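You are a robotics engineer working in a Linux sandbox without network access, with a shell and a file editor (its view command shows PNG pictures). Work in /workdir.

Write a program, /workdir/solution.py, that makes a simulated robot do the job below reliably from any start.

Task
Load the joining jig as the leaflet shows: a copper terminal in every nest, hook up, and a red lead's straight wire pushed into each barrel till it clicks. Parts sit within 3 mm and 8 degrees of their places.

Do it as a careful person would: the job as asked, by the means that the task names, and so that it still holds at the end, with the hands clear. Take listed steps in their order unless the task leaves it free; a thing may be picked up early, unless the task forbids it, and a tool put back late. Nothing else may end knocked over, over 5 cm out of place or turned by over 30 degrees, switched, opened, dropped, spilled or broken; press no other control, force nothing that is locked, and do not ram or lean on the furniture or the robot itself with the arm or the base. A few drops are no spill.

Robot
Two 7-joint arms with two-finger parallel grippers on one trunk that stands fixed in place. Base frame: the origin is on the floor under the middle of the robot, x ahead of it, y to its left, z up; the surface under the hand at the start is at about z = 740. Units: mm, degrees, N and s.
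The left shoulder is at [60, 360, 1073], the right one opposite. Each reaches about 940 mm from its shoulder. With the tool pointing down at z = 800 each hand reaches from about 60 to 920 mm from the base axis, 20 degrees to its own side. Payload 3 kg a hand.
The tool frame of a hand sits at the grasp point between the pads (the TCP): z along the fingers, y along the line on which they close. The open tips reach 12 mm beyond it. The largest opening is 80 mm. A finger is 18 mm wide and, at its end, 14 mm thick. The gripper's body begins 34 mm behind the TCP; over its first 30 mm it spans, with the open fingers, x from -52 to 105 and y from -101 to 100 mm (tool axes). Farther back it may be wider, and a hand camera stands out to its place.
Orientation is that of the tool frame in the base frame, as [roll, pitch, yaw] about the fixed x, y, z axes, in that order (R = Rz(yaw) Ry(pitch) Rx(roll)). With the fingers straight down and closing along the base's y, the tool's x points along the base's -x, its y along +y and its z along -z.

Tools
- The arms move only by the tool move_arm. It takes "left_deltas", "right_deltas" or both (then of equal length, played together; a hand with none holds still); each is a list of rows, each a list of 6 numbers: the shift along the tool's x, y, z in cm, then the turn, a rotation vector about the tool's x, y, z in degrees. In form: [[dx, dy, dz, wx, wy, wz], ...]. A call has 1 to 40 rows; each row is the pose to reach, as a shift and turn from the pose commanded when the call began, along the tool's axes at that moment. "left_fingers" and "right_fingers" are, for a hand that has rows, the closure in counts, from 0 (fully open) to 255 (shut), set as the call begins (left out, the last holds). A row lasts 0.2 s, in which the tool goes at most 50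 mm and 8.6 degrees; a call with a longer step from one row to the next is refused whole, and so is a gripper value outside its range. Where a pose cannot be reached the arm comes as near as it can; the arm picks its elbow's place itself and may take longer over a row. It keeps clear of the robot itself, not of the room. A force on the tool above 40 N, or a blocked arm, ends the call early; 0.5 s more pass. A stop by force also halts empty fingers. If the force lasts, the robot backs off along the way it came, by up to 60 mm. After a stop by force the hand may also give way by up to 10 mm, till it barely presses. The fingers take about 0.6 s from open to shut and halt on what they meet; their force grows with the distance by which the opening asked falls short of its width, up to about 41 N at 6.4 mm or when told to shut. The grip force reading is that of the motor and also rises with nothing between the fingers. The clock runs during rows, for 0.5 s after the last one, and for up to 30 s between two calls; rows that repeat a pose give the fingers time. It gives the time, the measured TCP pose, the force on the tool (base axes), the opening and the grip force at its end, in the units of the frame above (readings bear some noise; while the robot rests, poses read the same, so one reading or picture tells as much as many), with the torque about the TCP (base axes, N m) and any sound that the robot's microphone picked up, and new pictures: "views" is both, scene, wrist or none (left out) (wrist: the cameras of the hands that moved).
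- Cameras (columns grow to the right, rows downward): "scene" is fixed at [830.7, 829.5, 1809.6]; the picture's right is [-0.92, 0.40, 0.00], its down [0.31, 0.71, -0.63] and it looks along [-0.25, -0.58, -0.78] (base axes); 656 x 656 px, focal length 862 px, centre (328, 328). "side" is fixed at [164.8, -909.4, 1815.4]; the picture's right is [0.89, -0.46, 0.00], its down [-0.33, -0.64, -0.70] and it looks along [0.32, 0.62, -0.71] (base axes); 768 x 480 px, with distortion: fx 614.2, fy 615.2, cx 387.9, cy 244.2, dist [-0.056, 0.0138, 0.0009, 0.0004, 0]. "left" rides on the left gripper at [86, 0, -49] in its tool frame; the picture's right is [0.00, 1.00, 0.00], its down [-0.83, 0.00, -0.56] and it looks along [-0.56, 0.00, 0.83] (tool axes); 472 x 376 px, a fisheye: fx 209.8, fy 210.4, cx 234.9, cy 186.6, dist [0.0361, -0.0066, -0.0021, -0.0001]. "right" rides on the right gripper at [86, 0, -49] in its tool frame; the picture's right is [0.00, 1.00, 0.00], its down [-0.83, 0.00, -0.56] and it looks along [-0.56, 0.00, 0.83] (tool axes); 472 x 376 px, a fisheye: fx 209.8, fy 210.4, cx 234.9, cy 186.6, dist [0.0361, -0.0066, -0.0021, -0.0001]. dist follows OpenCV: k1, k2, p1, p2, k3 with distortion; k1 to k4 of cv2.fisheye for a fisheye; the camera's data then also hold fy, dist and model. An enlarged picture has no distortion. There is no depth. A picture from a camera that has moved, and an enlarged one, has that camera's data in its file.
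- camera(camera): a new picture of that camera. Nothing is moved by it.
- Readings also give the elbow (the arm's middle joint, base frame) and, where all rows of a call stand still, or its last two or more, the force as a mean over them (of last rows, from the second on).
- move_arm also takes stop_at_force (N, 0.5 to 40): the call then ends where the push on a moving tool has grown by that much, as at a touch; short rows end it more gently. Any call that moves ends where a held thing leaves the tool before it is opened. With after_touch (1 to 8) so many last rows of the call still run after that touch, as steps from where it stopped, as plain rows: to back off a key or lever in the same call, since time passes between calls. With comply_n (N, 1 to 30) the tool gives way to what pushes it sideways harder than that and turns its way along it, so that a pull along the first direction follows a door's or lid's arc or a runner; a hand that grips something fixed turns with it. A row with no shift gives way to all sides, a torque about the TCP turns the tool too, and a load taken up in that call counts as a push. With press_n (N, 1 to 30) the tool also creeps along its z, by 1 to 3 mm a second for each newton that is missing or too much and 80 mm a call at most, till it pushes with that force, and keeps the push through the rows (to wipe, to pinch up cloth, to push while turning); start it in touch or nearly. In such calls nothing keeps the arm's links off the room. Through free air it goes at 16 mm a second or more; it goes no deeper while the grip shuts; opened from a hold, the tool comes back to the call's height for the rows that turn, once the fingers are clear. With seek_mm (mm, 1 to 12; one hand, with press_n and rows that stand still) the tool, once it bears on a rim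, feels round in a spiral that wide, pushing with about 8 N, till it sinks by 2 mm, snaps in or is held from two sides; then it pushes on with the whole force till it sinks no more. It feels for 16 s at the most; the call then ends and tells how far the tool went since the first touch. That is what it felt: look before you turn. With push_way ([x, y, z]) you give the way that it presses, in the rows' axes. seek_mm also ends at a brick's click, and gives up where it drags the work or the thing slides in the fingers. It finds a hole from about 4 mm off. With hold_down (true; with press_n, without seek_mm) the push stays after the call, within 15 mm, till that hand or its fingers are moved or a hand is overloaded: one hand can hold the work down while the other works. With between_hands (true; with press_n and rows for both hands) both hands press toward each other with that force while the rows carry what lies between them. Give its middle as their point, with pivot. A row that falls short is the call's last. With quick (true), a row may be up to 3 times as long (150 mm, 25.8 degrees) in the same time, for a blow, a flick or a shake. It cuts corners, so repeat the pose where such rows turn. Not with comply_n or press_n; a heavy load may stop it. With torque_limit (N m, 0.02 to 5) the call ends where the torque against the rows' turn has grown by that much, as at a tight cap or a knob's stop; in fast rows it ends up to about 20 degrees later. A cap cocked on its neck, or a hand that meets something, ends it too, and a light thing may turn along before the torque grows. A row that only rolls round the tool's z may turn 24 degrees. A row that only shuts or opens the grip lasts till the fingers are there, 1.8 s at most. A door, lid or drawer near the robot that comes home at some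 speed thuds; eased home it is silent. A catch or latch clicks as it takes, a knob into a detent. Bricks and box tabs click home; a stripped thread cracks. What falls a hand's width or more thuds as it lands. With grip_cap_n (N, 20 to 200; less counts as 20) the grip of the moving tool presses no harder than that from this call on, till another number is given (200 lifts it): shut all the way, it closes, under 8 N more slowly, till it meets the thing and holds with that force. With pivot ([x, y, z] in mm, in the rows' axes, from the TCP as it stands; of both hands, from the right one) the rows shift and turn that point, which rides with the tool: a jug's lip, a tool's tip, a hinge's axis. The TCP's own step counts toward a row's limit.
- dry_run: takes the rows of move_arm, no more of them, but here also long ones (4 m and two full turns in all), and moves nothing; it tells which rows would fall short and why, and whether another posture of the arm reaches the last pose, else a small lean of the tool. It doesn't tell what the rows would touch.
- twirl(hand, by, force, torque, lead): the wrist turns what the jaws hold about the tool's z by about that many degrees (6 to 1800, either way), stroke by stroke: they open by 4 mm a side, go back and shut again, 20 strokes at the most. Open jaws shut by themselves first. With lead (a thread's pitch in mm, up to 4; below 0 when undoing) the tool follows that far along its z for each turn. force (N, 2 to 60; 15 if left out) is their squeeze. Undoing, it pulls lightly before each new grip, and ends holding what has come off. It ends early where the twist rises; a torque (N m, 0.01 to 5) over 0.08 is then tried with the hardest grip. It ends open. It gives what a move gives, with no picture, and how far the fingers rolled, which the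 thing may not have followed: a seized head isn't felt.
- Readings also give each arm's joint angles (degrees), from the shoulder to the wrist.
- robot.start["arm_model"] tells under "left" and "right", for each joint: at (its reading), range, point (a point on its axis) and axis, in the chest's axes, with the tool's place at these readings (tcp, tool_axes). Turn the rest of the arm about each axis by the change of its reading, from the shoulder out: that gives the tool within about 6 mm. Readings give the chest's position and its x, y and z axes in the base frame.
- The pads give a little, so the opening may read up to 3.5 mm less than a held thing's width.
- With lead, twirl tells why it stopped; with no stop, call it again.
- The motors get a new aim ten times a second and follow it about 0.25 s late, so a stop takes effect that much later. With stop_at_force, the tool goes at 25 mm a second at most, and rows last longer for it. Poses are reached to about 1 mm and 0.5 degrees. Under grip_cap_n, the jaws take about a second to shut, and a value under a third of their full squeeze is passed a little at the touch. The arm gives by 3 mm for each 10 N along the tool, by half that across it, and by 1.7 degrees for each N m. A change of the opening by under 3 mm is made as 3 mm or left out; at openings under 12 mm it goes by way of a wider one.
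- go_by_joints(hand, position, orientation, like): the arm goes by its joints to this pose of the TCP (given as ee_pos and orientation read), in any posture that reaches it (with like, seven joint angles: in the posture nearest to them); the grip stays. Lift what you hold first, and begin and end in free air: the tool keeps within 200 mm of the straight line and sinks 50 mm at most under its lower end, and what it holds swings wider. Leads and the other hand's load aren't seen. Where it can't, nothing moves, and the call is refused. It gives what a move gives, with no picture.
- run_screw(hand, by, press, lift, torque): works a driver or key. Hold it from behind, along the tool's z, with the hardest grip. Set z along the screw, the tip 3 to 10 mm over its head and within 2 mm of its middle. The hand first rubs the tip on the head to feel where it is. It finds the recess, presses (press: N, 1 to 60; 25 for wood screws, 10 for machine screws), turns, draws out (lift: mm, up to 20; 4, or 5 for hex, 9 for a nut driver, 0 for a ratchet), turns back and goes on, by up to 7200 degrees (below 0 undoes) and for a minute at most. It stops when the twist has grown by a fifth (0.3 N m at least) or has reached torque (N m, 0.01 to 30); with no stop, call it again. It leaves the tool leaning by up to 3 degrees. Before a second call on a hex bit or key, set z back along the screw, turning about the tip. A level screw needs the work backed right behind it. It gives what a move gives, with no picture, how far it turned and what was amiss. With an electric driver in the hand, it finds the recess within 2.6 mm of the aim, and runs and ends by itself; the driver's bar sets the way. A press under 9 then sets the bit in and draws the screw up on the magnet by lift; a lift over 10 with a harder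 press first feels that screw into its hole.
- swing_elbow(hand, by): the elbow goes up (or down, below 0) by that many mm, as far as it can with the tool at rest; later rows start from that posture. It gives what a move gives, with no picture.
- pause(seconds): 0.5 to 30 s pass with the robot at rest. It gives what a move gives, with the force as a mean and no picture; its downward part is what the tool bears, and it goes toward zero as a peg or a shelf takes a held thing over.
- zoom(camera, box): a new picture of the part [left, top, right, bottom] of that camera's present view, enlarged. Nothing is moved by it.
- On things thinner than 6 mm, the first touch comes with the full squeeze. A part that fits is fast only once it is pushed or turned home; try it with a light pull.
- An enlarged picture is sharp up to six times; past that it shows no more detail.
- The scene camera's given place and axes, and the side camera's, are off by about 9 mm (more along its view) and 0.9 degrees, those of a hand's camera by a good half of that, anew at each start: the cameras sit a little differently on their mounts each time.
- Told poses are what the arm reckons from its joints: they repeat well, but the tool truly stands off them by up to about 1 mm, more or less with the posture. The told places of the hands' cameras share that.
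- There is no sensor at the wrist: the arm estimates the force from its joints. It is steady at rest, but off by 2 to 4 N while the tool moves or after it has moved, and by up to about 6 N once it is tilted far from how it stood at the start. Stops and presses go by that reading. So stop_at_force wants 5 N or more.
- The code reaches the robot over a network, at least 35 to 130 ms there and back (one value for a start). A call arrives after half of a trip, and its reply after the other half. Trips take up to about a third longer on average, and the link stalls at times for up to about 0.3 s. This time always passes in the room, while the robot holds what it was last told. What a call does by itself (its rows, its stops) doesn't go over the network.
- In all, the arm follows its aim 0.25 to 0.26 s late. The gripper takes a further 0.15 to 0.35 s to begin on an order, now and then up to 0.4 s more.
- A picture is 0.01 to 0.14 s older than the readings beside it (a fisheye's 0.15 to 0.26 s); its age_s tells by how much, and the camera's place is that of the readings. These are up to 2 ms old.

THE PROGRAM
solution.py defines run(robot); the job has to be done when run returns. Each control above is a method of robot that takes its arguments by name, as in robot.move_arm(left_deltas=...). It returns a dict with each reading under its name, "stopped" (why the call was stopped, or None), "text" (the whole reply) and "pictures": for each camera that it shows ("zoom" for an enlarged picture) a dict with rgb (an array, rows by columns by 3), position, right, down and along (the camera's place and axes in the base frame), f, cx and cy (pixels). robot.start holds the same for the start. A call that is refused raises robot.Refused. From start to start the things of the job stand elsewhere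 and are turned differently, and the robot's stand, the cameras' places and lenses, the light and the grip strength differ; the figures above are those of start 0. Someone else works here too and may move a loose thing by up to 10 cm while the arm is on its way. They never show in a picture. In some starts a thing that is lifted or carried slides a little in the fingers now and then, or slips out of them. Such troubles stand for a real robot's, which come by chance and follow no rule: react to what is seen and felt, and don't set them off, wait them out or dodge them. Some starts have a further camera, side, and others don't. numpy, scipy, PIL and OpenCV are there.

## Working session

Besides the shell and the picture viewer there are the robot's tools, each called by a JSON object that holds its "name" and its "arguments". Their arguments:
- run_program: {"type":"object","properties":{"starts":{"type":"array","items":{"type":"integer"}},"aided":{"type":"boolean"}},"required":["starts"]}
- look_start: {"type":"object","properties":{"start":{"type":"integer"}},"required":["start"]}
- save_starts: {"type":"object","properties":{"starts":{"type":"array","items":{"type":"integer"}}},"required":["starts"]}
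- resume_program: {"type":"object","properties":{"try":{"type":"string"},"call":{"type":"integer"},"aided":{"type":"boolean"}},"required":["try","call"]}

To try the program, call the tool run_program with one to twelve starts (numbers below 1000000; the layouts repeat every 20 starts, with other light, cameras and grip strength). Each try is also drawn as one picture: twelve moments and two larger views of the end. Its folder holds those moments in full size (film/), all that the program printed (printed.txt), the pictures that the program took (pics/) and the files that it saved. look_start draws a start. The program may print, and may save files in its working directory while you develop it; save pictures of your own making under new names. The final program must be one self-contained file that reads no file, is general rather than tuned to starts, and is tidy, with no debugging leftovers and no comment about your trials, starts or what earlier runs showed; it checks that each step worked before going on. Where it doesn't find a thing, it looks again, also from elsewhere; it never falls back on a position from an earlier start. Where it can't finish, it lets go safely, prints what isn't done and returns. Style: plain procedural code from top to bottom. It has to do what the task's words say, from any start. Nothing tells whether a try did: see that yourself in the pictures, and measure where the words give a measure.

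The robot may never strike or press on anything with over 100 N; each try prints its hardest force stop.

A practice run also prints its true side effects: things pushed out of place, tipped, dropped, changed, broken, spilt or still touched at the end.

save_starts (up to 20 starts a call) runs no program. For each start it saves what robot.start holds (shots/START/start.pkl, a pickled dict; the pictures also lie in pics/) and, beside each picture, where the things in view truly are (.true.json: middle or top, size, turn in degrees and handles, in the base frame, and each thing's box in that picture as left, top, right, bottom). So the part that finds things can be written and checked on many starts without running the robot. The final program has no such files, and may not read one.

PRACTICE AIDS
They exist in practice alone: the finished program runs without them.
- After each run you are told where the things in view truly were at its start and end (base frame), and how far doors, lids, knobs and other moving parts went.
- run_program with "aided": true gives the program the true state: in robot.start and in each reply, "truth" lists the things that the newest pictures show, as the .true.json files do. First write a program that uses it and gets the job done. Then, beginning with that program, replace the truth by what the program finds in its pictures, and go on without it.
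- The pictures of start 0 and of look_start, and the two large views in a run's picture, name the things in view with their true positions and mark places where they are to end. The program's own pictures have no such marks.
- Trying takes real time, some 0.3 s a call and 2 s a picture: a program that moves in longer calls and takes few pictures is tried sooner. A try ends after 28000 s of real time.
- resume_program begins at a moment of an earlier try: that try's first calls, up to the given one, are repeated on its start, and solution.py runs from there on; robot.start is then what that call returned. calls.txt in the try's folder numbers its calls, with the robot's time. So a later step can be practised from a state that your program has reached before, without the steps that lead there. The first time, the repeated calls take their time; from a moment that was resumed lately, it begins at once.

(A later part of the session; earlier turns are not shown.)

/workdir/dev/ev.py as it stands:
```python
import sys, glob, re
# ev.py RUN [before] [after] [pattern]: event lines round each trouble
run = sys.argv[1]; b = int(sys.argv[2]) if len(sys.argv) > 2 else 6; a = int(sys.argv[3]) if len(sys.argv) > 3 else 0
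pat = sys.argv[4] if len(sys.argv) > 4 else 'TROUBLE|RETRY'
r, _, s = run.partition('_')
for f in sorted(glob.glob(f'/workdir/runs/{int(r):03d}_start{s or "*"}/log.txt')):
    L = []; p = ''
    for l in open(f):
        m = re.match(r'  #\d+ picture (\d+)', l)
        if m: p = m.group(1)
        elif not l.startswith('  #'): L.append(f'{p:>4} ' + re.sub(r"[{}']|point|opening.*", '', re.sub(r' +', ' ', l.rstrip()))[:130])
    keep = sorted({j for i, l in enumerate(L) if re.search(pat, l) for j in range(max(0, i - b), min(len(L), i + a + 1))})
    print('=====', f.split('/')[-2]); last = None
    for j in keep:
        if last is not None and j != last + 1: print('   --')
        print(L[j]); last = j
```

{"name": "run_program", "arguments": {"starts": [100,101,102,103,104,105,106,107,108,110,111,112]}}

```text
start 100: the program ran to its end; ended at 821 s after 597 calls; force stops 1, the hardest at 45 N; side effects: none; picture: runs/022_start100/film.png
truly, at the start (base frame, mm): large copper terminal middle [430.0, 199.0, 747.0], turned -109.0 degrees; large copper terminal middle [498.0, 250.0, 747.0], turned -108.0 degrees; large copper terminal middle [534.0, 368.0, 747.0], turned -46.0 degrees; large copper terminal middle [572.0, 225.0, 747.0], turned -101.0 degrees; large copper terminal middle [539.0, 304.0, 747.0], turned -111.0 degrees; large copper terminal middle [649.0, 262.0, 747.0], turned -61.0 degrees; large copper terminal middle [787.0, 226.0, 747.0], turned -117.0 degrees; large copper terminal middle [780.0, 310.0, 747.0], turned -59.0 degrees; large copper terminal middle [686.0, 324.0, 747.0], turned -113.0 degrees; thick red lead middle [520.0, -284.0, 746.0], turned -94.0 degrees; thick red lead middle [517.0, -334.0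, 746.0], turned -107.0 degrees; thick red lead middle [499.0, -412.0, 746.0], turned -88.0 degrees; thick red lead middle [693.0, -213.0, 746.0], turned -96.0 degrees; thick red lead middle [597.0, -277.0, 746.0], turned -137.0 degrees; thick red lead middle [599.0, -420.0, 746.0], turned -127.0 degrees; thick red lead middle [672.0, -276.0, 746.0], turned -70.0 degrees
truly, at the end (base frame, mm): large copper terminal middle [604.0, -180.0, 759.0], turned -90.0 degrees; large copper terminal middle [604.0, -139.0, 759.0], turned -90.0 degrees; large copper terminal middle [604.0, 20.0, 759.0], turned -90.0 degrees; large copper terminal middle [604.0, -100.0, 759.0], turned -90.0 degrees; large copper terminal middle [598.0, -59.0, 762.0], turned -90.0 degrees; large copper terminal middle [604.0, -19.0, 759.0], turned -90.0 degrees; large copper terminal middle [604.0, 101.0, 759.0], turned -90.0 degrees; large copper terminal middle [604.0, 141.0, 759.0], turned -90.0 degrees; large copper terminal middle [604.0, 60.0, 759.0], turned -90.0 degrees; thick red lead middle [565.0, -182.0, 757.0], turned -90.0 degrees; thick red lead middle [565.0, -141.0, 757.0], turned -90.0 degrees; thick red lead middle [565.0, 18.0, 757.0], turned -90.0 degrees; thick red lead middle [455.0, -62.0, 746.0], turned -90.0 degrees; thick red lead middle [565.0, -102.0, 757.0], turned -90.0 degrees; thick red lead middle [565.0, 99.0, 757.0], turned -90.0 degrees; thick red lead middle [565.0, -22.0, 757.0], turned -90.0 degrees
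RETRY lead 5
RETRY lead 5
RETRY lead 5
Trouble: the lead did not click into barrel 6.
Trouble: the part slipped out of the fingers.
Trouble: the fingers did not close on a terminal.
Trouble: the fingers did not close on a terminal.
Trouble: the fingers did not close on a terminal.
Trouble: the part slipped out of the fingers.
Trouble: the fingers did not close on a terminal.
Trouble: the fingers did not close on a terminal.
Trouble: the fingers did not close on a terminal.
Trouble: the fingers did not close on a terminal.
DEV STOP
real time 749 cpu 40 calls 597 pictures 163 clock 821.1

start 101: the program ran to its end; ended at 524 s after 399 calls; force stops 0; side effects: none; picture: runs/022_start101/film.png
truly, at the start (base frame, mm): large copper terminal middle [553.0, 181.0, 747.0], turned -116.0 degrees; large copper terminal middle [642.0, 237.0, 747.0], turned -112.0 degrees; large copper terminal middle [651.0, 337.0, 747.0], turned -105.0 degrees; large copper terminal middle [742.0, 233.0, 747.0], turned -76.0 degrees; large copper terminal middle [742.0, 301.0, 747.0], turned -79.0 degrees; large copper terminal middle [626.0, 281.0, 747.0], turned -59.0 degrees; large copper terminal middle [831.0, 207.0, 747.0], turned -95.0 degrees; large copper terminal middle [902.0, 169.0, 747.0], turned -38.0 degrees; large copper terminal middle [788.0, 380.0, 747.0], turned -104.0 degrees; thick red lead middle [507.0, -144.0, 746.0], turned -58.0 degrees; thick red lead middle [637.0, -268.0, 746.0], turned -102.0 degrees; thick red lead middle [519.0, -298.0, 746.0], turned -59.0 degrees; thick red lead middle [841.0, -180.0, 746.0], turned -100.0 degrees; thick red lead middle [610.0, -370.0, 746.0], turned -63.0 degrees; thick red lead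 middle [691.0, -398.0, 746.0], turned -83.0 degrees; thick red lead middle [721.0, -277.0, 746.0], turned -51.0 degrees
truly, at the end (base frame, mm): large copper terminal middle [704.0, -140.0, 759.0], turned -90.0 degrees; large copper terminal middle [704.0, -60.0, 759.0], turned -90.0 degrees; large copper terminal middle [704.0, 60.0, 759.0], turned -90.0 degrees; large copper terminal middle [704.0, 20.0, 759.0], turned -90.0 degrees; large copper terminal middle [704.0, 100.0, 759.0], turned -90.0 degrees; large copper terminal middle [704.0, -20.0, 759.0], turned -91.0 degrees; large copper terminal middle [704.0, -100.0, 759.0], turned -90.0 degrees; large copper terminal middle [704.0, -180.0, 759.0], turned -90.0 degrees; large copper terminal middle [704.0, 141.0, 759.0], turned -90.0 degrees; thick red lead middle [665.0, -182.0, 757.0], turned -90.0 degrees; thick red lead middle [665.0, -61.0, 757.0], turned -90.0 degrees; thick red lead middle [665.0, -102.0, 757.0], turned -90.0 degrees; thick red lead middle [665.0, -142.0, 757.0], turned -90.0 degrees; thick red lead middle [665.0, -22.0, 757.0], turned -91.0 degrees; thick red lead middle [665.0, 98.0, 757.0], turned -90.0 degrees; thick red lead middle [665.0, 19.0, 757.0], turned -90.0 degrees
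Every terminal is seated.
Every lead is seated.
real time 539 cpu 24 calls 399 pictures 101 clock 524.2

start 102: the program ran to its end; ended at 608 s after 433 calls; force stops 0; side effects: none; picture: runs/022_start102/film.png
truly, at the start (base frame, mm): large copper terminal middle [481.0, 147.0, 747.0], turned -106.0 degrees; large copper terminal middle [529.0, 228.0, 747.0], turned -80.0 degrees; large copper terminal middle [559.0, 284.0, 747.0], turned -86.0 degrees; large copper terminal middle [632.0, 168.0, 747.0], turned -101.0 degrees; large copper terminal middle [625.0, 242.0, 747.0], turned -127.0 degrees; large copper terminal middle [619.0, 304.0, 747.0], turned -105.0 degrees; large copper terminal middle [717.0, 213.0, 747.0], turned -95.0 degrees; large copper terminal middle [703.0, 253.0, 747.0], turned -78.0 degrees; large copper terminal middle [722.0, 313.0, 747.0], turned -107.0 degrees; thick red lead middle [427.0, -209.0, 746.0], turned -124.0 degrees; thick red lead middle [488.0, -330.0, 746.0], turned -64.0 degrees; thick red lead middle [438.0, -402.0, 746.0], turned -81.0 degrees; thick red lead middle [701.0, -248.0, 746.0], turned -65.0 degrees; thick red lead middle [556.0, -390.0, 746.0], turned -83.0 degrees; thick red lead middle [622.0, -471.0, 746.0], turned -126.0 degrees; thick red lead middle [750.0, -303.0, 746.0], turned -81.0 degrees
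truly, at the end (base frame, mm): large copper terminal middle [604.0, -190.0, 759.0], turned -90.0 degrees; large copper terminal middle [604.0, -150.0, 759.0], turned -90.0 degrees; large copper terminal middle [604.0, -109.0, 759.0], turned -90.0 degrees; large copper terminal middle [604.0, -70.0, 759.0], turned -90.0 degrees; large copper terminal middle [604.0, -230.0, 759.0], turned -90.0 degrees; large copper terminal middle [604.0, -30.0, 759.0], turned -90.0 degrees; large copper terminal middle [604.0, 10.0, 759.0], turned -90.0 degrees; large copper terminal middle [604.0, 50.0, 759.0], turned -90.0 degrees; large copper terminal middle [604.0, 91.0, 759.0], turned -90.0 degrees; thick red lead middle [565.0, -232.0, 757.0], turned -90.0 degrees; thick red lead middle [565.0, -192.0, 757.0], turned -90.0 degrees; thick red lead middle [565.0, -152.0, 757.0], turned -90.0 degrees; thick red lead middle [565.0, -111.0, 757.0], turned -90.0 degrees; thick red lead middle [565.0, -71.0, 757.0], turned -90.0 degrees; thick red lead middle [565.0, 48.0, 757.0], turned -90.0 degrees; thick red lead middle [565.0, -32.0, 757.0], turned -90.0 degrees
Trouble: the part slipped out of the fingers.
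Every terminal is seated.
Every lead is seated.
real time 592 cpu 26 calls 433 pictures 114 clock 608.2

start 103: the program ran to its end; ended at 556 s after 392 calls; force stops 0; side effects: none; picture: runs/022_start103/film.png
truly, at the start (base frame, mm): large copper terminal middle [567.0, 310.0, 747.0], turned -61.0 degrees; large copper terminal middle [583.0, 242.0, 747.0], turned -133.0 degrees; large copper terminal middle [576.0, 400.0, 747.0], turned -87.0 degrees; large copper terminal middle [679.0, 293.0, 747.0], turned -123.0 degrees; large copper terminal middle [745.0, 309.0, 747.0], turned -113.0 degrees; large copper terminal middle [662.0, 372.0, 747.0], turned -87.0 degrees; large copper terminal middle [785.0, 227.0, 747.0], turned -85.0 degrees; large copper terminal middle [739.0, 381.0, 747.0], turned -92.0 degrees; large copper terminal middle [800.0, 362.0, 747.0], turned -86.0 degrees; thick red lead middle [514.0, -167.0, 746.0], turned -98.0 degrees; thick red lead middle [616.0, -237.0, 746.0], turned -92.0 degrees; thick red lead middle [591.0, -318.0, 746.0], turned -120.0 degrees; thick red lead middle [830.0, -161.0, 746.0], turned -106.0 degrees; thick red lead middle [675.0, -287.0, 746.0], turned -79.0 degrees; thick red lead middle [682.0, -389.0, 746.0], turned -106.0 degrees; thick red lead middle [830.0, -236.0, 746.0], turned -84.0 degrees
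truly, at the end (base frame, mm): large copper terminal middle [704.0, -90.0, 759.0], turned -90.0 degrees; large copper terminal middle [704.0, -130.0, 759.0], turned -91.0 degrees; large copper terminal middle [704.0, -10.0, 759.0], turned -90.0 degrees; large copper terminal middle [704.0, -50.0, 759.0], turned -90.0 degrees; large copper terminal middle [704.0, 110.0, 759.0], turned -90.0 degrees; large copper terminal middle [704.0, 70.0, 759.0], turned -90.0 degrees; large copper terminal middle [704.0, 30.0, 759.0], turned -90.0 degrees; large copper terminal middle [704.0, 151.0, 759.0], turned -90.0 degrees; large copper terminal middle [704.0, 190.0, 759.0], turned -90.0 degrees; thick red lead middle [665.0, 188.0, 757.0], turned -90.0 degrees; thick red lead middle [665.0, -52.0, 757.0], turned -90.0 degrees; thick red lead middle [665.0, -12.0, 757.0], turned -90.0 degrees; thick red lead middle [665.0, -92.0, 757.0], turned -90.0 degrees; thick red lead middle [665.0, 28.0, 757.0], turned -90.0 degrees; thick red lead middle [665.0, 68.0, 757.0], turned -90.0 degrees; thick red lead middle [665.0, 108.0, 757.0], turned -90.0 degrees
Every terminal is seated.
Every lead is seated.
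real time 559 cpu 23 calls 392 pictures 101 clock 556.2

start 104: the program ran to its end; ended at 518 s after 393 calls; force stops 0; side effects: none; picture: runs/022_start104/film.png
truly, at the start (base frame, mm): large copper terminal middle [733.0, -5.0, 747.0], turned -127.0 degrees; large copper terminal middle [536.0, 173.0, 747.0], turned -80.0 degrees; large copper terminal middle [494.0, 218.0, 747.0], turned -92.0 degrees; large copper terminal middle [596.0, 165.0, 747.0], turned -121.0 degrees; large copper terminal middle [758.0, 70.0, 747.0], turned -119.0 degrees; large copper terminal middle [551.0, 256.0, 747.0], turned -77.0 degrees; large copper terminal middle [733.0, 141.0, 747.0], turned -118.0 degrees; large copper terminal middle [662.0, 148.0, 747.0], turned -70.0 degrees; large copper terminal middle [684.0, 272.0, 747.0], turned -112.0 degrees; thick red lead middle [517.0, -275.0, 746.0], turned -118.0 degrees; thick red lead middle [546.0, -395.0, 746.0], turned -92.0 degrees; thick red lead middle [544.0, -443.0, 746.0], turned -92.0 degrees; thick red lead middle [639.0, -373.0, 746.0], turned -118.0 degrees; thick red lead middle [671.0, -442.0, 746.0], turned -97.0 degrees; thick red lead middle [673.0, -503.0, 746.0], turned -64.0 degrees; thick red lead middle [761.0, -338.0, 746.0], turned -76.0 degrees
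truly, at the end (base frame, mm): large copper terminal middle [654.0, 0.0, 759.0], turned -90.0 degrees; large copper terminal middle [654.0, -240.0, 759.0], turned -90.0 degrees; large copper terminal middle [654.0, -280.0, 759.0], turned -90.0 degrees; large copper terminal middle [654.0, -200.0, 759.0], turned -90.0 degrees; large copper terminal middle [654.0, -80.0, 759.0], turned -90.0 degrees; large copper terminal middle [654.0, -160.0, 759.0], turned -90.0 degrees; large copper terminal middle [654.0, -39.0, 759.0], turned -90.0 degrees; large copper terminal middle [654.0, -120.0, 759.0], turned -90.0 degrees; large copper terminal middle [654.0, 40.0, 759.0], turned -90.0 degrees; thick red lead middle [615.0, -242.0, 757.0], turned -90.0 degrees; thick red lead middle [615.0, -202.0, 757.0], turned -90.0 degrees; thick red lead middle [615.0, -122.0, 757.0], turned -90.0 degrees; thick red lead middle [615.0, -162.0, 757.0], turned -90.0 degrees; thick red lead middle [615.0, -41.0, 757.0], turned -90.0 degrees; thick red lead middle [615.0, -2.0, 757.0], turned -90.0 degrees; thick red lead middle [615.0, -82.0, 757.0], turned -90.0 degrees
Every terminal is seated.
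Every lead is seated.
real time 540 cpu 23 calls 393 pictures 101 clock 518.1

start 105: the program ran to its end; ended at 606 s after 449 calls; force stops 0; side effects: none; picture: runs/022_start105/film.png
truly, at the start (base frame, mm): large copper terminal middle [499.0, 277.0, 747.0], turned -60.0 degrees; large copper terminal middle [481.0, 371.0, 747.0], turned -134.0 degrees; large copper terminal middle [438.0, 309.0, 747.0], turned -98.0 degrees; large copper terminal middle [576.0, 330.0, 747.0], turned -89.0 degrees; large copper terminal middle [705.0, 231.0, 747.0], turned -133.0 degrees; large copper terminal middle [548.0, 392.0, 747.0], turned -111.0 degrees; large copper terminal middle [640.0, 299.0, 747.0], turned -118.0 degrees; large copper terminal middle [785.0, 337.0, 747.0], turned -91.0 degrees; large copper terminal middle [577.0, 457.0, 747.0], turned -124.0 degrees; thick red lead middle [465.0, -136.0, 746.0], turned -107.0 degrees; thick red lead middle [487.0, -212.0, 746.0], turned -84.0 degrees; thick red lead middle [516.0, -294.0, 746.0], turned -114.0 degrees; thick red lead middle [721.0, -181.0, 746.0], turned -66.0 degrees; thick red lead middle [597.0, -230.0, 746.0], turned -82.0 degrees; thick red lead middle [515.0, -372.0, 746.0], turned -124.0 degrees; thick red lead middle [759.0, -238.0, 746.0], turned -85.0 degrees
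truly, at the end (base frame, mm): large copper terminal middle [604.0, -50.0, 759.0], turned -90.0 degrees; large copper terminal middle [604.0, -10.0, 759.0], turned -90.0 degrees; large copper terminal middle [604.0, -90.0, 759.0], turned -90.0 degrees; large copper terminal middle [604.0, 30.0, 759.0], turned -90.0 degrees; large copper terminal middle [604.0, 71.0, 759.0], turned -90.0 degrees; large copper terminal middle [604.0, -130.0, 759.0], turned -90.0 degrees; large copper terminal middle [604.0, 110.0, 759.0], turned -90.0 degrees; large copper terminal middle [604.0, 190.0, 759.0], turned -90.0 degrees; large copper terminal middle [604.0, 150.0, 759.0], turned -90.0 degrees; thick red lead middle [565.0, -132.0, 757.0], turned -90.0 degrees; thick red lead middle [565.0, -92.0, 757.0], turned -90.0 degrees; thick red lead middle [565.0, -51.0, 757.0], turned -90.0 degrees; thick red lead middle [565.0, 28.0, 757.0], turned -90.0 degrees; thick red lead middle [565.0, -12.0, 757.0], turned -90.0 degrees; thick red lead middle [565.0, 69.0, 757.0], turned -90.0 degrees; thick red lead middle [565.0, 148.0, 757.0], turned -90.0 degrees
Trouble: the part slipped out of the fingers.
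Trouble: the part slipped out of the fingers.
Every terminal is seated.
Every lead is seated.
real time 628 cpu 27 calls 449 pictures 122 clock 605.7

start 106: the program ran to its end; ended at 515 s after 406 calls; force stops 0; side effects: none; picture: runs/022_start106/film.png
truly, at the start (base frame, mm): large copper terminal middle [543.0, 153.0, 747.0], turned -63.0 degrees; large copper terminal middle [572.0, 321.0, 747.0], turned -73.0 degrees; large copper terminal middle [561.0, 419.0, 747.0], turned -82.0 degrees; large copper terminal middle [803.0, 204.0, 747.0], turned -88.0 degrees; large copper terminal middle [693.0, 318.0, 747.0], turned -100.0 degrees; large copper terminal middle [682.0, 448.0, 747.0], turned -94.0 degrees; large copper terminal middle [778.0, 266.0, 747.0], turned -110.0 degrees; large copper terminal middle [785.0, 341.0, 747.0], turned -63.0 degrees; large copper terminal middle [749.0, 425.0, 747.0], turned -121.0 degrees; thick red lead middle [513.0, -163.0, 746.0], turned -115.0 degrees; thick red lead middle [605.0, -282.0, 746.0], turned -109.0 degrees; thick red lead middle [646.0, -374.0, 746.0], turned -97.0 degrees; thick red lead middle [656.0, -225.0, 746.0], turned -92.0 degrees; thick red lead middle [814.0, -176.0, 746.0], turned -106.0 degrees; thick red lead middle [735.0, -241.0, 746.0], turned -104.0 degrees; thick red lead middle [857.0, -230.0, 746.0], turned -74.0 degrees
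truly, at the end (base frame, mm): large copper terminal middle [704.0, -90.0, 759.0], turned -90.0 degrees; large copper terminal middle [704.0, -50.0, 759.0], turned -90.0 degrees; large copper terminal middle [704.0, -10.0, 759.0], turned -90.0 degrees; large copper terminal middle [704.0, 70.0, 759.0], turned -90.0 degrees; large copper terminal middle [704.0, 30.0, 759.0], turned -90.0 degrees; large copper terminal middle [704.0, 150.0, 759.0], turned -90.0 degrees; large copper terminal middle [698.0, 115.0, 758.0], turned -5.0 degrees; large copper terminal middle [704.0, 110.0, 759.0], turned -90.0 degrees; large copper terminal middle [704.0, 190.0, 759.0], turned -90.0 degrees; thick red lead middle [665.0, 188.0, 757.0], turned -90.0 degrees; thick red lead middle [665.0, -12.0, 757.0], turned -90.0 degrees; thick red lead middle [665.0, 108.0, 757.0], turned -90.0 degrees; thick red lead middle [665.0, -51.0, 757.0], turned -90.0 degrees; thick red lead middle [665.0, 68.0, 757.0], turned -90.0 degrees; thick red lead middle [665.0, 28.0, 757.0], turned -90.0 degrees; thick red lead middle [665.0, -92.0, 757.0], turned -90.0 degrees
Trouble: the part slipped out of the fingers.
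Trouble: the part slipped out of the fingers.
Not done: no terminal seated in stations [9].
Not done: no lead seated in stations [9].
real time 551 cpu 41 calls 406 pictures 120 clock 515.4

start 107: the program ran to its end; ended at 554 s after 402 calls; force stops 0; side effects: none; picture: runs/022_start107/film.png
truly, at the start (base frame, mm): large copper terminal middle [438.0, 135.0, 747.0], turned -127.0 degrees; large copper terminal middle [682.0, 157.0, 747.0], turned -127.0 degrees; large copper terminal middle [434.0, 285.0, 747.0], turned -61.0 degrees; large copper terminal middle [586.0, 244.0, 747.0], turned -94.0 degrees; large copper terminal middle [560.0, 302.0, 747.0], turned -120.0 degrees; large copper terminal middle [628.0, 371.0, 747.0], turned -87.0 degrees; large copper terminal middle [649.0, 272.0, 747.0], turned -126.0 degrees; large copper terminal middle [645.0, 223.0, 747.0], turned -112.0 degrees; large copper terminal middle [829.0, 312.0, 747.0], turned -114.0 degrees; thick red lead middle [419.0, -231.0, 746.0], turned -112.0 degrees; thick red lead middle [502.0, -268.0, 746.0], turned -66.0 degrees; thick red lead middle [419.0, -386.0, 746.0], turned -79.0 degrees; thick red lead middle [713.0, -158.0, 746.0], turned -129.0 degrees; thick red lead middle [545.0, -363.0, 746.0], turned -126.0 degrees; thick red lead middle [626.0, -397.0, 746.0], turned -69.0 degrees; thick red lead middle [739.0, -226.0, 746.0], turned -75.0 degrees
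truly, at the end (base frame, mm): large copper terminal middle [604.0, -140.0, 759.0], turned -90.0 degrees; large copper terminal middle [604.0, -20.0, 759.0], turned -90.0 degrees; large copper terminal middle [604.0, -100.0, 759.0], turned -90.0 degrees; large copper terminal middle [604.0, -60.0, 759.0], turned -90.0 degrees; large copper terminal middle [604.0, 60.0, 759.0], turned -90.0 degrees; large copper terminal middle [604.0, 140.0, 759.0], turned -90.0 degrees; large copper terminal middle [604.0, 100.0, 759.0], turned -90.0 degrees; large copper terminal middle [604.0, 20.0, 759.0], turned -90.0 degrees; large copper terminal middle [604.0, -180.0, 759.0], turned -90.0 degrees; thick red lead middle [565.0, -142.0, 757.0], turned -90.0 degrees; thick red lead middle [565.0, -102.0, 757.0], turned -90.0 degrees; thick red lead middle [565.0, -62.0, 757.0], turned -90.0 degrees; thick red lead middle [565.0, -22.0, 757.0], turned -90.0 degrees; thick red lead middle [565.0, 19.0, 757.0], turned -90.0 degrees; thick red lead middle [565.0, 98.0, 757.0], turned -90.0 degrees; thick red lead middle [565.0, 58.0, 756.0], turned -90.0 degrees
Every terminal is seated.
Every lead is seated.
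real time 573 cpu 23 calls 402 pictures 102 clock 553.6

start 108: the program ran to its end; ended at 495 s after 383 calls; force stops 0; side effects: none; picture: runs/022_start108/film.png
truly, at the start (base frame, mm): large copper terminal middle [483.0, 138.0, 747.0], turned -85.0 degrees; large copper terminal middle [431.0, 203.0, 747.0], turned -97.0 degrees; large copper terminal middle [516.0, 263.0, 747.0], turned -99.0 degrees; large copper terminal middle [648.0, 240.0, 747.0], turned -109.0 degrees; large copper terminal middle [542.0, 329.0, 747.0], turned -106.0 degrees; large copper terminal middle [628.0, 356.0, 747.0], turned -84.0 degrees; large copper terminal middle [723.0, 160.0, 747.0], turned -92.0 degrees; large copper terminal middle [772.0, 274.0, 747.0], turned -76.0 degrees; large copper terminal middle [801.0, 326.0, 747.0], turned -94.0 degrees; thick red lead middle [481.0, -265.0, 746.0], turned -123.0 degrees; thick red lead middle [420.0, -337.0, 746.0], turned -83.0 degrees; thick red lead middle [503.0, -386.0, 746.0], turned -106.0 degrees; thick red lead middle [693.0, -202.0, 746.0], turned -116.0 degrees; thick red lead middle [642.0, -341.0, 746.0], turned -114.0 degrees; thick red lead middle [634.0, -405.0, 746.0], turned -95.0 degrees; thick red lead middle [702.0, -276.0, 746.0], turned -85.0 degrees
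truly, at the end (base frame, mm): large copper terminal middle [604.0, -180.0, 759.0], turned -90.0 degrees; large copper terminal middle [604.0, -140.0, 759.0], turned -90.0 degrees; large copper terminal middle [604.0, -100.0, 759.0], turned -90.0 degrees; large copper terminal middle [604.0, -60.0, 759.0], turned -90.0 degrees; large copper terminal middle [604.0, -20.0, 759.0], turned -90.0 degrees; large copper terminal middle [604.0, 60.0, 759.0], turned -90.0 degrees; large copper terminal middle [604.0, 20.0, 759.0], turned -90.0 degrees; large copper terminal middle [604.0, 100.0, 759.0], turned -90.0 degrees; large copper terminal middle [604.0, 140.0, 759.0], turned -90.0 degrees; thick red lead middle [565.0, -182.0, 757.0], turned -90.0 degrees; thick red lead middle [565.0, -142.0, 757.0], turned -90.0 degrees; thick red lead middle [565.0, -62.0, 757.0], turned -90.0 degrees; thick red lead middle [565.0, -102.0, 757.0], turned -90.0 degrees; thick red lead middle [565.0, 18.0, 757.0], turned -90.0 degrees; thick red lead middle [565.0, 58.0, 757.0], turned -90.0 degrees; thick red lead middle [565.0, -22.0, 757.0], turned -90.0 degrees
Every terminal is seated.
Every lead is seated.
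real time 522 cpu 23 calls 383 pictures 98 clock 495.3

start 110: the program ran to its end; ended at 612 s after 460 calls; force stops 0; side effects: none; picture: runs/022_start110/film.png
truly, at the start (base frame, mm): large copper terminal middle [583.0, 15.0, 747.0], turned -83.0 degrees; large copper terminal middle [781.0, 70.0, 747.0], turned -98.0 degrees; large copper terminal middle [578.0, 250.0, 747.0], turned -94.0 degrees; large copper terminal middle [647.0, 153.0, 747.0], turned -77.0 degrees; large copper terminal middle [748.0, 179.0, 747.0], turned -74.0 degrees; large copper terminal middle [732.0, 242.0, 747.0], turned -128.0 degrees; large copper terminal middle [817.0, 131.0, 747.0], turned -123.0 degrees; large copper terminal middle [897.0, 188.0, 747.0], turned -60.0 degrees; large copper terminal middle [854.0, 281.0, 747.0], turned -143.0 degrees; thick red lead middle [536.0, -275.0, 746.0], turned -123.0 degrees; thick red lead middle [591.0, -447.0, 746.0], turned -100.0 degrees; thick red lead middle [599.0, -361.0, 746.0], turned -84.0 degrees; thick red lead middle [831.0, -296.0, 746.0], turned -136.0 degrees; thick red lead middle [679.0, -398.0, 746.0], turned -117.0 degrees; thick red lead middle [692.0, -453.0, 746.0], turned -77.0 degrees; thick red lead middle [769.0, -370.0, 746.0], turned -92.0 degrees
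truly, at the end (base frame, mm): large copper terminal middle [704.0, -199.0, 759.0], turned -90.0 degrees; large copper terminal middle [704.0, -79.0, 759.0], turned -90.0 degrees; large copper terminal middle [704.0, -160.0, 759.0], turned -90.0 degrees; large copper terminal middle [704.0, -240.0, 759.0], turned -90.0 degrees; large copper terminal middle [704.0, 1.0, 759.0], turned -90.0 degrees; large copper terminal middle [704.0, 40.0, 759.0], turned -90.0 degrees; large copper terminal middle [704.0, -120.0, 759.0], turned -90.0 degrees; large copper terminal middle [704.0, -279.0, 759.0], turned -90.0 degrees; large copper terminal middle [704.0, -39.0, 759.0], turned -90.0 degrees; thick red lead middle [665.0, -281.0, 757.0], turned -90.0 degrees; thick red lead middle [665.0, -201.0, 757.0], turned -90.0 degrees; thick red lead middle [665.0, -242.0, 757.0], turned -90.0 degrees; thick red lead middle [665.0, -122.0, 757.0], turned -90.0 degrees; thick red lead middle [665.0, -162.0, 757.0], turned -90.0 degrees; thick red lead middle [665.0, -42.0, 757.0], turned -90.0 degrees; thick red lead middle [665.0, -81.0, 757.0], turned -90.0 degrees
Trouble: the part slipped out of the fingers.
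Trouble: the part slipped out of the fingers.
Every terminal is seated.
Every lead is seated.
real time 601 cpu 29 calls 460 pictures 123 clock 612.1

start 111: the program ran to its end; ended at 591 s after 436 calls; force stops 0; side effects: none; picture: runs/022_start111/film.png
truly, at the start (base frame, mm): large copper terminal middle [591.0, 304.0, 747.0], turned -92.0 degrees; large copper terminal middle [659.0, 261.0, 747.0], turned -107.0 degrees; large copper terminal middle [557.0, 432.0, 747.0], turned -78.0 degrees; large copper terminal middle [743.0, 281.0, 747.0], turned -94.0 degrees; large copper terminal middle [627.0, 371.0, 747.0], turned -135.0 degrees; large copper terminal middle [711.0, 347.0, 747.0], turned -107.0 degrees; large copper terminal middle [786.0, 243.0, 747.0], turned -87.0 degrees; large copper terminal middle [892.0, 295.0, 747.0], turned -94.0 degrees; large copper terminal middle [904.0, 352.0, 747.0], turned -146.0 degrees; thick red lead middle [509.0, -169.0, 746.0], turned -93.0 degrees; thick red lead middle [643.0, -284.0, 746.0], turned -96.0 degrees; thick red lead middle [505.0, -253.0, 746.0], turned -106.0 degrees; thick red lead middle [604.0, -213.0, 746.0], turned -139.0 degrees; thick red lead middle [742.0, -242.0, 746.0], turned -127.0 degrees; thick red lead middle [641.0, -375.0, 746.0], turned -59.0 degrees; thick red lead middle [803.0, -166.0, 746.0], turned -103.0 degrees
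truly, at the end (base frame, mm): large copper terminal middle [704.0, -10.0, 759.0], turned -90.0 degrees; large copper terminal middle [704.0, -49.0, 759.0], turned -90.0 degrees; large copper terminal middle [704.0, 70.0, 759.0], turned -90.0 degrees; large copper terminal middle [704.0, 110.0, 759.0], turned -90.0 degrees; large copper terminal middle [704.0, 30.0, 759.0], turned -90.0 degrees; large copper terminal middle [704.0, 190.0, 759.0], turned -90.0 degrees; large copper terminal middle [704.0, 151.0, 759.0], turned -90.0 degrees; large copper terminal middle [704.0, -90.0, 759.0], turned -90.0 degrees; large copper terminal middle [704.0, -130.0, 759.0], turned -90.0 degrees; thick red lead middle [665.0, -92.0, 757.0], turned -90.0 degrees; thick red lead middle [665.0, -12.0, 757.0], turned -90.0 degrees; thick red lead middle [665.0, -51.0, 757.0], turned -90.0 degrees; thick red lead middle [665.0, 188.0, 757.0], turned -90.0 degrees; thick red lead middle [665.0, 68.0, 757.0], turned -90.0 degrees; thick red lead middle [665.0, 108.0, 757.0], turned -90.0 degrees; thick red lead middle [665.0, 28.0, 757.0], turned -90.0 degrees
Every terminal is seated.
Every lead is seated.
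real time 611 cpu 25 calls 436 pictures 114 clock 591.2

start 112: the program ran to its end; ended at 545 s after 398 calls; force stops 0; side effects: none; picture: runs/022_start112/film.png
truly, at the start (base frame, mm): large copper terminal middle [437.0, 128.0, 747.0], turned -118.0 degrees; large copper terminal middle [443.0, 252.0, 747.0], turned -85.0 degrees; large copper terminal middle [429.0, 193.0, 747.0], turned -57.0 degrees; large copper terminal middle [531.0, 188.0, 747.0], turned -98.0 degrees; large copper terminal middle [639.0, 174.0, 747.0], turned -131.0 degrees; large copper terminal middle [641.0, 231.0, 747.0], turned -79.0 degrees; large copper terminal middle [716.0, 175.0, 747.0], turned -80.0 degrees; large copper terminal middle [580.0, 225.0, 747.0], turned -75.0 degrees; large copper terminal middle [820.0, 238.0, 747.0], turned -108.0 degrees; thick red lead middle [431.0, -245.0, 746.0], turned -62.0 degrees; thick red lead middle [543.0, -318.0, 746.0], turned -84.0 degrees; thick red lead middle [469.0, -397.0, 746.0], turned -68.0 degrees; thick red lead middle [707.0, -245.0, 746.0], turned -112.0 degrees; thick red lead middle [563.0, -392.0, 746.0], turned -70.0 degrees; thick red lead middle [642.0, -438.0, 746.0], turned -66.0 degrees; thick red lead middle [808.0, -288.0, 746.0], turned -63.0 degrees
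truly, at the end (base frame, mm): large copper terminal middle [604.0, -190.0, 759.0], turned -90.0 degrees; large copper terminal middle [604.0, -110.0, 759.0], turned -90.0 degrees; large copper terminal middle [604.0, -150.0, 759.0], turned -90.0 degrees; large copper terminal middle [604.0, -70.0, 759.0], turned -90.0 degrees; large copper terminal middle [604.0, 10.0, 759.0], turned -90.0 degrees; large copper terminal middle [604.0, 50.0, 759.0], turned -90.0 degrees; large copper terminal middle [604.0, 91.0, 759.0], turned -90.0 degrees; large copper terminal middle [604.0, -30.0, 759.0], turned -90.0 degrees; large copper terminal middle [604.0, -229.0, 759.0], turned -90.0 degrees; thick red lead middle [565.0, -231.0, 757.0], turned -90.0 degrees; thick red lead middle [565.0, -192.0, 757.0], turned -90.0 degrees; thick red lead middle [565.0, -152.0, 757.0], turned -90.0 degrees; thick red lead middle [565.0, -112.0, 757.0], turned -90.0 degrees; thick red lead middle [565.0, -72.0, 757.0], turned -90.0 degrees; thick red lead middle [565.0, 8.0, 757.0], turned -90.0 degrees; thick red lead middle [565.0, 48.0, 757.0], turned -90.0 degrees
Every terminal is seated.
Every lead is seated.
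real time 565 cpu 22 calls 398 pictures 100 clock 545.1
```

```bash
cd /workdir; python3 dev/ev.py 22_100 12 100 "RETRY" | cut -c1-160 | head -130; grep -n "stops so far" runs/022_start100/log.txt | head -1 | cut -c1-400
```

```text
===== 022_start100
  82 held lead [ 0.4 0.09 0.76 0.12 0.65 -0.13] 0.89
  82 held tight lead [-0. 0.07 1. 0.02 0.01 -0.07] 0.89
  82 local_jig 5 [ 0.3 -0.1 0.13 0.05 0.01 0.04] 0.94
  82 bed_down 0.76
  82 push 0.0 -2.19 5.8 False
  82 push 1.5 -2.09 8.3 False
  82 push 3.0 -1.99 14.0 False
  82 push 4.5 -1.99 17.7 False
  82 push 6.0 -1.89 22.6 False
  82 push 7.5 -1.89 24.8 False
  82 push 9.0 -1.79 29.8 False
  82 push 10.5 -1.49 31.3 False
  82 RETRY lead 5
  83 held lead [-1.61 -0.09 0.17 0.23 1.47 -0.05] 0.92
  83 held tight lead [ 0. -0.12 -0.67 0.04 0.03 -0.11] 0.92
  83 local_jig 5 [-0.46 -0.15 -0.09 0.05 -0.01 0.02] 0.96
  83 bed_down 0.83
  83 push 0.0 -2.0 6.1 False
  83 push 1.5 -1.8 10.4 False
  83 push 3.0 -1.7 12.9 False
  83 push 4.5 -1.6 16.4 False
  83 push 6.0 -1.5 21.3 False
  83 push 7.5 -1.5 24.8 False
  83 push 9.0 -1.5 29.1 False
  83 push 10.5 -1.5 31.1 False
  83 RETRY lead 5
  84 held lead [-1.19 0.07 0.3 0.1 1.46 -0.07] 0.88
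  84 held tight lead [ 0. 0.02 -0.31 0.04 0.03 -0.1 ] 0.9
  84 local_jig 5 [-0.42 0.07 -0.34 0.05 -0. 0.03] 0.94
  84 bed_down 0.92
  84 push 0.0 -3.61 7.3 False
  84 push 1.5 -3.41 13.1 False
  84 push 3.0 -3.41 16.6 False
  84 push 4.5 -3.21 22.5 False
  84 push 6.0 -3.21 25.1 False
  84 push 7.5 -3.01 30.3 False
  84 push 9.0 -1.21 27.6 False
  84 push 10.5 -1.31 30.5 False
  84 push 12.0 -0.11 32.5 False
  84 RETRY lead 5
  84 TROUBLE load lead 5 the lead did not click into barrel 6 (call 350)
  85 held lead [-3.01 0.05 0.43 0.13 1.92 -0.08] 0.93
  85 held tight lead [-0.02 -0.05 -1.54 0.01 0.01 -0.04] 0.9
  86 sight_part lead [-1.95 0.22 0.1 -0.35 -0.19 2.32] roll 2.3 0.96 0.96
  87 local_jig 4 [ 0.1 0.06 -0.22 0.02 0.01 -0.01] 0.99
  87 sits terminal 4 [ 0.81 0.11 -0.01 -0.65 -0.31 -2.7 ] 0.84 0.91
  87 sits lead 4 [-0.68 0.06 0.4 -0.3 -1.7 -0.26] 0.92 0.93
  88 local_jig 5 [-0.04 0.51 -0.23 0.09 0.03 -0.03] 0.98
  88 sits terminal 5 [ 0.27 0.86 -0.03 -4.28 3.42 -3.84] 0.48 0.74
  89 local_jig 6 [-0.22 0.49 -0.07 0.07 0.04 -0.04] 0.98
  89 sits terminal 6 [ 0.04 -0.34 0.04 -1.11 -1.92 -2.62] 0.86 0.92
  92 recognise terminal [597.5 -57.1 757.5 -6.8 13.7 -1.7] 0.79 0.64
  92 surveyed 5 loose, lost 0
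  92 PLAN lead 6 right [597. -57. 757. -7. 14. -2.] relay : (10.1, 0, 2), turn: 0, pitch: 0, roll: 0, 
  93 sight_part terminal [-0.64 -0.12 -0.01 -2.23 0.05 0.05] roll -1.6 0.42 0.59
  96 recognise terminal [597.4 -58.7 759.5 -0. 22.1 0.2] 0.86 0.91
  96 surveyed 5 loose, lost 0
  96 PLAN lead 6 right [597. -59. 759. -0. 22. 0.] relay : (10.1, 0, 2), turn: 0, pitch: -17, roll: 0, 
  97 sight_part terminal [-1.04 0.28 -0.07 1.55 0.34 -0.11] roll 0.1 0.79 0.83
  97 TROUBLE load lead 6 the part slipped out of the fingers (call 384)
  98 local_jig 3 [ 0.41 -0.1 0.02 0.01 -0.03 0.1 ] 0.99
  98 sits terminal 3 [ 0.82 0.1 0. -0.75 -0.45 -2.84] 0.82 0.91
  98 sits lead 3 [-0.66 0.07 0.38 -0.37 -1.38 -0.08] 0.94 0.93
  99 local_jig 4 [-0.38 0.21 -0.4 0.08 0.05 -0.04] 0.97
  99 sits terminal 4 [ 0.8 0.17 -0.02 -0.57 -0.49 -2.58] 0.78 0.91
  99 sits lead 4 [-0.62 0.06 0.39 -0.4 -1.82 0.16] 0.94 0.94
 100 local_jig 6 [-0.25 0.64 -0.06 0.06 0.05 -0.04] 0.98
 100 sits terminal 6 [ 0.06 -0.33 0.05 -1.17 -1.9 -2.46] 0.89 0.93
 103 recognise terminal [598. -56.6 757.2 -7.9 12.7 -0.1] 0.75 0.6
 103 surveyed 5 loose, lost 0
 103 PLAN lead 6 right [598. -57. 757. -8. 13. -0.] relay : (10.1, 0, 2), turn: 180, pitch: 0, roll: 0, 
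 104 sight_part terminal [ 1.91 -1.7 0.01 6.75 0.03 0.06] roll -0.1 0.69 0.8
 104 TROUBLE load lead 6 the fingers did not close on a terminal (call 404)
 105 local_jig 4 [-0.03 0.09 -0.28 0.11 0.03 -0.02] 0.97
 105 sits terminal 4 [ 0.78 0.15 -0.01 -0.55 -0.38 -2.71] 0.78 0.91
 105 sits lead 4 [-0.7 0.04 0.39 -0.35 -1.75 -0.28] 0.95 0.94
 106 local_jig 6 [ 0.2 -0.24 -0.19 0.12 0.04 -0.03] 0.98
 106 sits terminal 6 [ 0.05 -0.35 0.04 -1.24 -1.89 -2.25] 0.88 0.93
 109 recognise terminal [597.5 -58.8 760.1 0.2 22.2 0.3] 0.79 0.91
 109 surveyed 5 loose, lost 0
 109 PLAN lead 6 right [598. -59. 760. 0. 22. 0.] relay : (10.1, 0, 2), turn: 0, pitch: 24, roll: 0, 
 110 sight_part terminal [-0.26 0.33 0.02 1.18 -0.12 -0.21] roll 0.1 0.85 0.92
 110 TROUBLE load lead 6 the fingers did not close on a terminal (call 421)
 111 local_jig 4 [ 0.14 -0.11 -0.23 0. 0.05 -0.02] 0.97
 111 sits terminal 4 [ 0.81 0.19 -0.02 -0.53 -0.41 -2.9 ] 0.79 0.9
 111 sits lead 4 [-0.66 0.05 0.38 -0.35 -1.75 0.28] 0.96 0.93
 112 local_jig 6 [ 0.11 -0.07 -0.18 0.07 0.02 -0.04] 0.98
 112 sits terminal 6 [ 0.09 -0.32 0.03 -1.16 -1.87 -2.36] 0.86 0.92
 115 recognise terminal [597. -58.8 759.9 0.1 22.3 0.2] 0.79 0.89
 115 surveyed 5 loose, lost 0
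 115 PLAN lead 6 right [597. -59. 760. 0. 22. 0.] relay : (10.1, 0, 2), turn: 180, pitch: -17, roll: 0, 
 116 sight_part terminal [-1.36 -0.13 0.02 -0.19 -0.07 -0.19] roll -0.0 0.94 0.93
 116 TROUBLE load lead 6 the fingers did not close on a terminal (call 439)
 117 local_jig 4 [-0.08 -0.12 -0.07 0.1 0.02 -0.03] 0.97
 117 sits terminal 4 [ 0.82 0.13 -0.01 -0.66 -0.3 -2.74] 0.81 0.91
 117 sits lead 4 [-0.69 0.05 0.4 -0.23 -1.62 0.05] 0.95 0.94
 118 local_jig 6 [-0.18 0.28 -0.44 0.06 0.05 -0.05] 0.98
 118 sits terminal 6 [ 0.09 -0.34 0.03 -1.07 -1.87 -2.73] 0.86 0.92
 121 recognise terminal [597.1 -58.9 759.7 0. 22. 0. ] 0.88 0.89
 121 surveyed 5 loose, lost 0
 121 PLAN lead 6 right [597. -59. 760. 0. 22. 0.] relay : (10.1, 0, 2), turn: 180, pitch: 24, roll: 0, 
 122 sight_part terminal [ 0.06 -0.23 0.02 -0.79 -0.01 -0.05] roll -0.0 0.9 0.97
 122 TROUBLE load lead 6 the part slipped out of the fingers (call 458)
 123 local_jig 4 [-0.01 0.19 0.02 0.04 0.03 -0.03] 0.96
 123 sits terminal 4 [ 0.84 0.13 -0.01 -0.72 -0.31 -2.81] 0.82 0.91
 123 sits lead 4 [-0.62 0.07 0.38 -0.47 -1.81 0.09] 0.95 0.94
 124 local_jig 6 [-0.38 0.35 -0.28 0.07 0.05 -0.05] 0.98
 124 sits terminal 6 [ 0.07 -0.33 0.05 -1.11 -1.82 -2.3 ] 0.87 0.92
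 127 recognise terminal [597. -58.8 760.1 0.1 22.2 0.3] 0.81 0.89
 127 surveyed 5 loose, lost 0
 127 PLAN lead 6 right [ 595. -273. 746. -48. -0. 0.] direct : (0, 0, 0), turn: 0, pitch: 0, roll: 0, 
 128 sight_part lead [-0.39 0.2 0.1 1.39 -0.18 3.13] roll 3.1 0.91 0.97
 129 held lead [-0.16 -0.37 0.64 0.2 -0.7 -0.02] 0.89
 129 held tight lead [-0.02 -0.35 0.19 0.02 -0.01 -0.02] 0.9
 129 local_jig 6 [-0.03 -0.61 -0.3 -0.03 -0.04 0.02] 0.95
 129 bed_down 0.78
 129 push 0.0 -1.56 4.1 False
 129 push 1.5 -1.36 8.0 False
 129 push 3.0 -1.26 10.5 False
 129 push 4.5 -0.36 13.5 True
 130 local_jig 6 [-0.13 0.09 -0.18 0.04 -0.06 0.05] 0.98
 130 sits lead 6 [-0.77 -0.27 0.3 0. 0.36 -2.75] 0.94 0.93
 130 PLAN lead 7 right [ 514. -330. 746. -17. -0. 0.] direct : (0, 0, 0), turn: 0, pitch: 0, roll: 0, 
 131 sight_part lead [-0.47 0.22 0.09 0.02 -0.15 -0.52] roll -0.5 0.96 0.96
 132 held lead [-0.24 0.03 0.62 0.08 0.27 -0.16] 0.92
 132 held tight lead [-0.01 0.01 0.35 -0. 0. -0.03] 0.91
 132 local_jig 7 [-0.28 0.01 -0.09 0.02 0.02 0.05] 0.94
 132 bed_down 0.37
 132 push 0.0 -1.42 2.6 False
760:  #458 t=645 r n=9 to [ 458.8  140.6  797.1 -179.9   40.     0.2] err [ -99.2  199.8 -110.1   -0.5  -16.4    0.8] F [-6.1, -1.6, 6.4] w 0.0 33.6 J [ 29  38  -4 116 -59  10 -96]  STOP stops so far: 1, the hardest at 45 N stopped in row 3 (right hand): the force on the tool passed its limit at 45 N (the readings are from after the stop); the commanded pose is now the measured one
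```

```bash
cd /workdir && python3 dev/ev.py 22_106 4 14 "TROUBLE" | cut -c1-160 | head -60; grep -n "unknown\|surveyed\|recognise" runs/022_start106/log.txt | tail -14 | cut -c1-120
```

```text
===== 022_start106
  47 local_jig 2 [ 0.21 -0.26 -0.24 -0.03 0.07 -0.01] 0.95
  47 sits terminal 2 [-0.24 -0.06 0.1 -1.94 -1.97 1.3 ] 0.73 0.92
  47 PLAN terminal 3 left [778. 265. 745. -20. 0. 0.] direct : (9.6, 0, 4.5), turn: 0, pitch: 0, roll: 0, 
  48 sight_part terminal [ 1.2 0.74 0.04 -1.09 -0.12 -0.1 ] roll -0.1 0.93 0.95
  48 TROUBLE load terminal 3 the part slipped out of the fingers (call 136)
  49 local_jig 0 [-0.6 -0.73 0.7 -0. 0.23 0.03] 0.97
  49 sits terminal 0 [ 1.21 -0.37 0.03 0.51 -0.88 4.61] 0.77 0.91
  49 sits lead 0 [-0.68 -0.16 0.44 -0.1 -1.21 -1.94] 0.94 0.94
  52 recognise terminal [785.3 264.7 744.4 -21. 0.1 0.1] 0.98 0.97
  52 surveyed 14 loose, lost 0
  52 PLAN terminal 3 left [802. 203. 745. 1. 0. 0.] direct : (9.6, 0, 4.5), turn: 0, pitch: 0, roll: 0, 
  53 sight_part terminal [-0.1 0.49 0.01 -0.04 -0.02 -0.03] roll -0.0 1.0 0.96
  54 held terminal [ 1.05 0.01 0.03 -0.03 -1.39 -0.05] 0.92
  54 held tight terminal [ 0.01 0.02 0.69 -0.01 -0. 0.01] 0.91
  54 local_jig 3 [ 0.14 -0.1 -0.04 -0.04 -0.07 -0.02] 0.93
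  54 bed_down 0.69
  54 wall at 0.26 drop 0.4
  55 local_jig 3 [ 0.26 -0.15 -0.21 -0.02 0.07 -0. ] 0.95
  55 sits terminal 3 [-0.04 -0.2 0.08 -1.32 -2.45 -0.46] 0.68 0.92
   --
  67 local_jig 7 [ 0.2 -0.25 0.43 -0.05 0.05 -0.07] 0.95
  67 sits terminal 7 [ 0.17 -0.27 -0.13 -0.7 -1.91 0.96] 0.69 0.91
  67 PLAN terminal 8 left [785. 265. 744. -21. 0. 0.] direct : (9.6, 0, 4.5), turn: 0, pitch: -10, roll: 0, 
  68 sight_part terminal [ 1.36 -1.47 0.06 -0.29 -0.14 -0.02] roll 0.0 0.99 0.96
  68 TROUBLE load terminal 8 the part slipped out of the fingers (call 224)
  69 local_jig 3 [0.81 0.55 0.24 0.07 0.08 0.01] 0.98
  69 sits terminal 3 [-0.05 0.14 0.13 0.52 -2.14 3.2 ] 0.81 0.93
  70 local_jig 4 [ 0.59 0.76 0.03 0.01 0.02 -0.01] 0.98
  70 sits terminal 4 [ 0.05 0.44 0.07 0.86 -2.34 2.96] 0.82 0.93
  71 local_jig 5 [ 0.09 0.81 -0.21 0. -0.01 0.02] 0.98
  71 sits terminal 5 [ 0.09 0.25 0.08 0.96 -2.16 3.4 ] 0.83 0.94
  74 recognise terminal [703. 118.2 758.3 -73.9 -13.8 61.2] 0.92 0.91
  74 surveyed 9 loose, lost 0
  74 PLAN terminal 8 left [703. 118. 758. -74. -14. 61.] relay : (-12, 0, 0), turn: -18, pitch: 36, roll: 0, 
  75 sight_part terminal [ 0.07 -0.99 0. -0.46 0.02 -0.24] roll 61.0 0.92 0.91
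  75 PLAN lead 1 right [ 795. -349. 746. -5. -0. 0.] direct : (0, 0, 0), turn: 0, pitch: 0, roll: 0, 
  76 sight_part lead [ 0.38 -0.19 0.08 -0.02 -0.16 -1.28] roll -1.3 0.94 0.95
  77 held lead [-0.29 0.18 0.43 -0.15 -1.97 0.08] 0.88
  77 held tight lead [-0.01 0.21 -0.32 0.01 -0. 0.01] 0.87
114:recognise terminal [543.8 151.8 744.9  26.2  -0.   -0.2] 0.97 0.89
116:recognise terminal [561.6 418.4 744.9   8.3  -0.    0.3] 0.97 0.93
118:recognise terminal [572.4 319.8 744.9  17.3  -0.    0.2] 0.98 1.0
120:recognise terminal [681.8 446.7 744.9  -3.7  -0.1   0.1] 0.97 0.97
122:recognise terminal [693.3 317.7 745.   -9.7  -0.2   0. ] 0.98 1.0
124:recognise terminal [749.  424.1 744.9 -30.9  -0.1  -0.3] 0.96 0.9
126:recognise terminal [777.5 264.8 744.9 -20.4   0.    0.2] 0.98 0.95
128:recognise terminal [784.8 340.2 744.9  27.1  -0.   -0.1] 0.98 0.92
130:recognise terminal [802.  202.9 744.9   1.4   0.1  -0.1] 0.98 0.99
131:surveyed 18 loose, lost 0
250:recognise terminal [785.3 264.7 744.4 -21.    0.1   0.1] 0.98 0.97
251:surveyed 14 loose, lost 0
398:recognise terminal [703.  118.2 758.3 -73.9 -13.8  61.2] 0.92 0.91
399:surveyed 9 loose, lost 0
```

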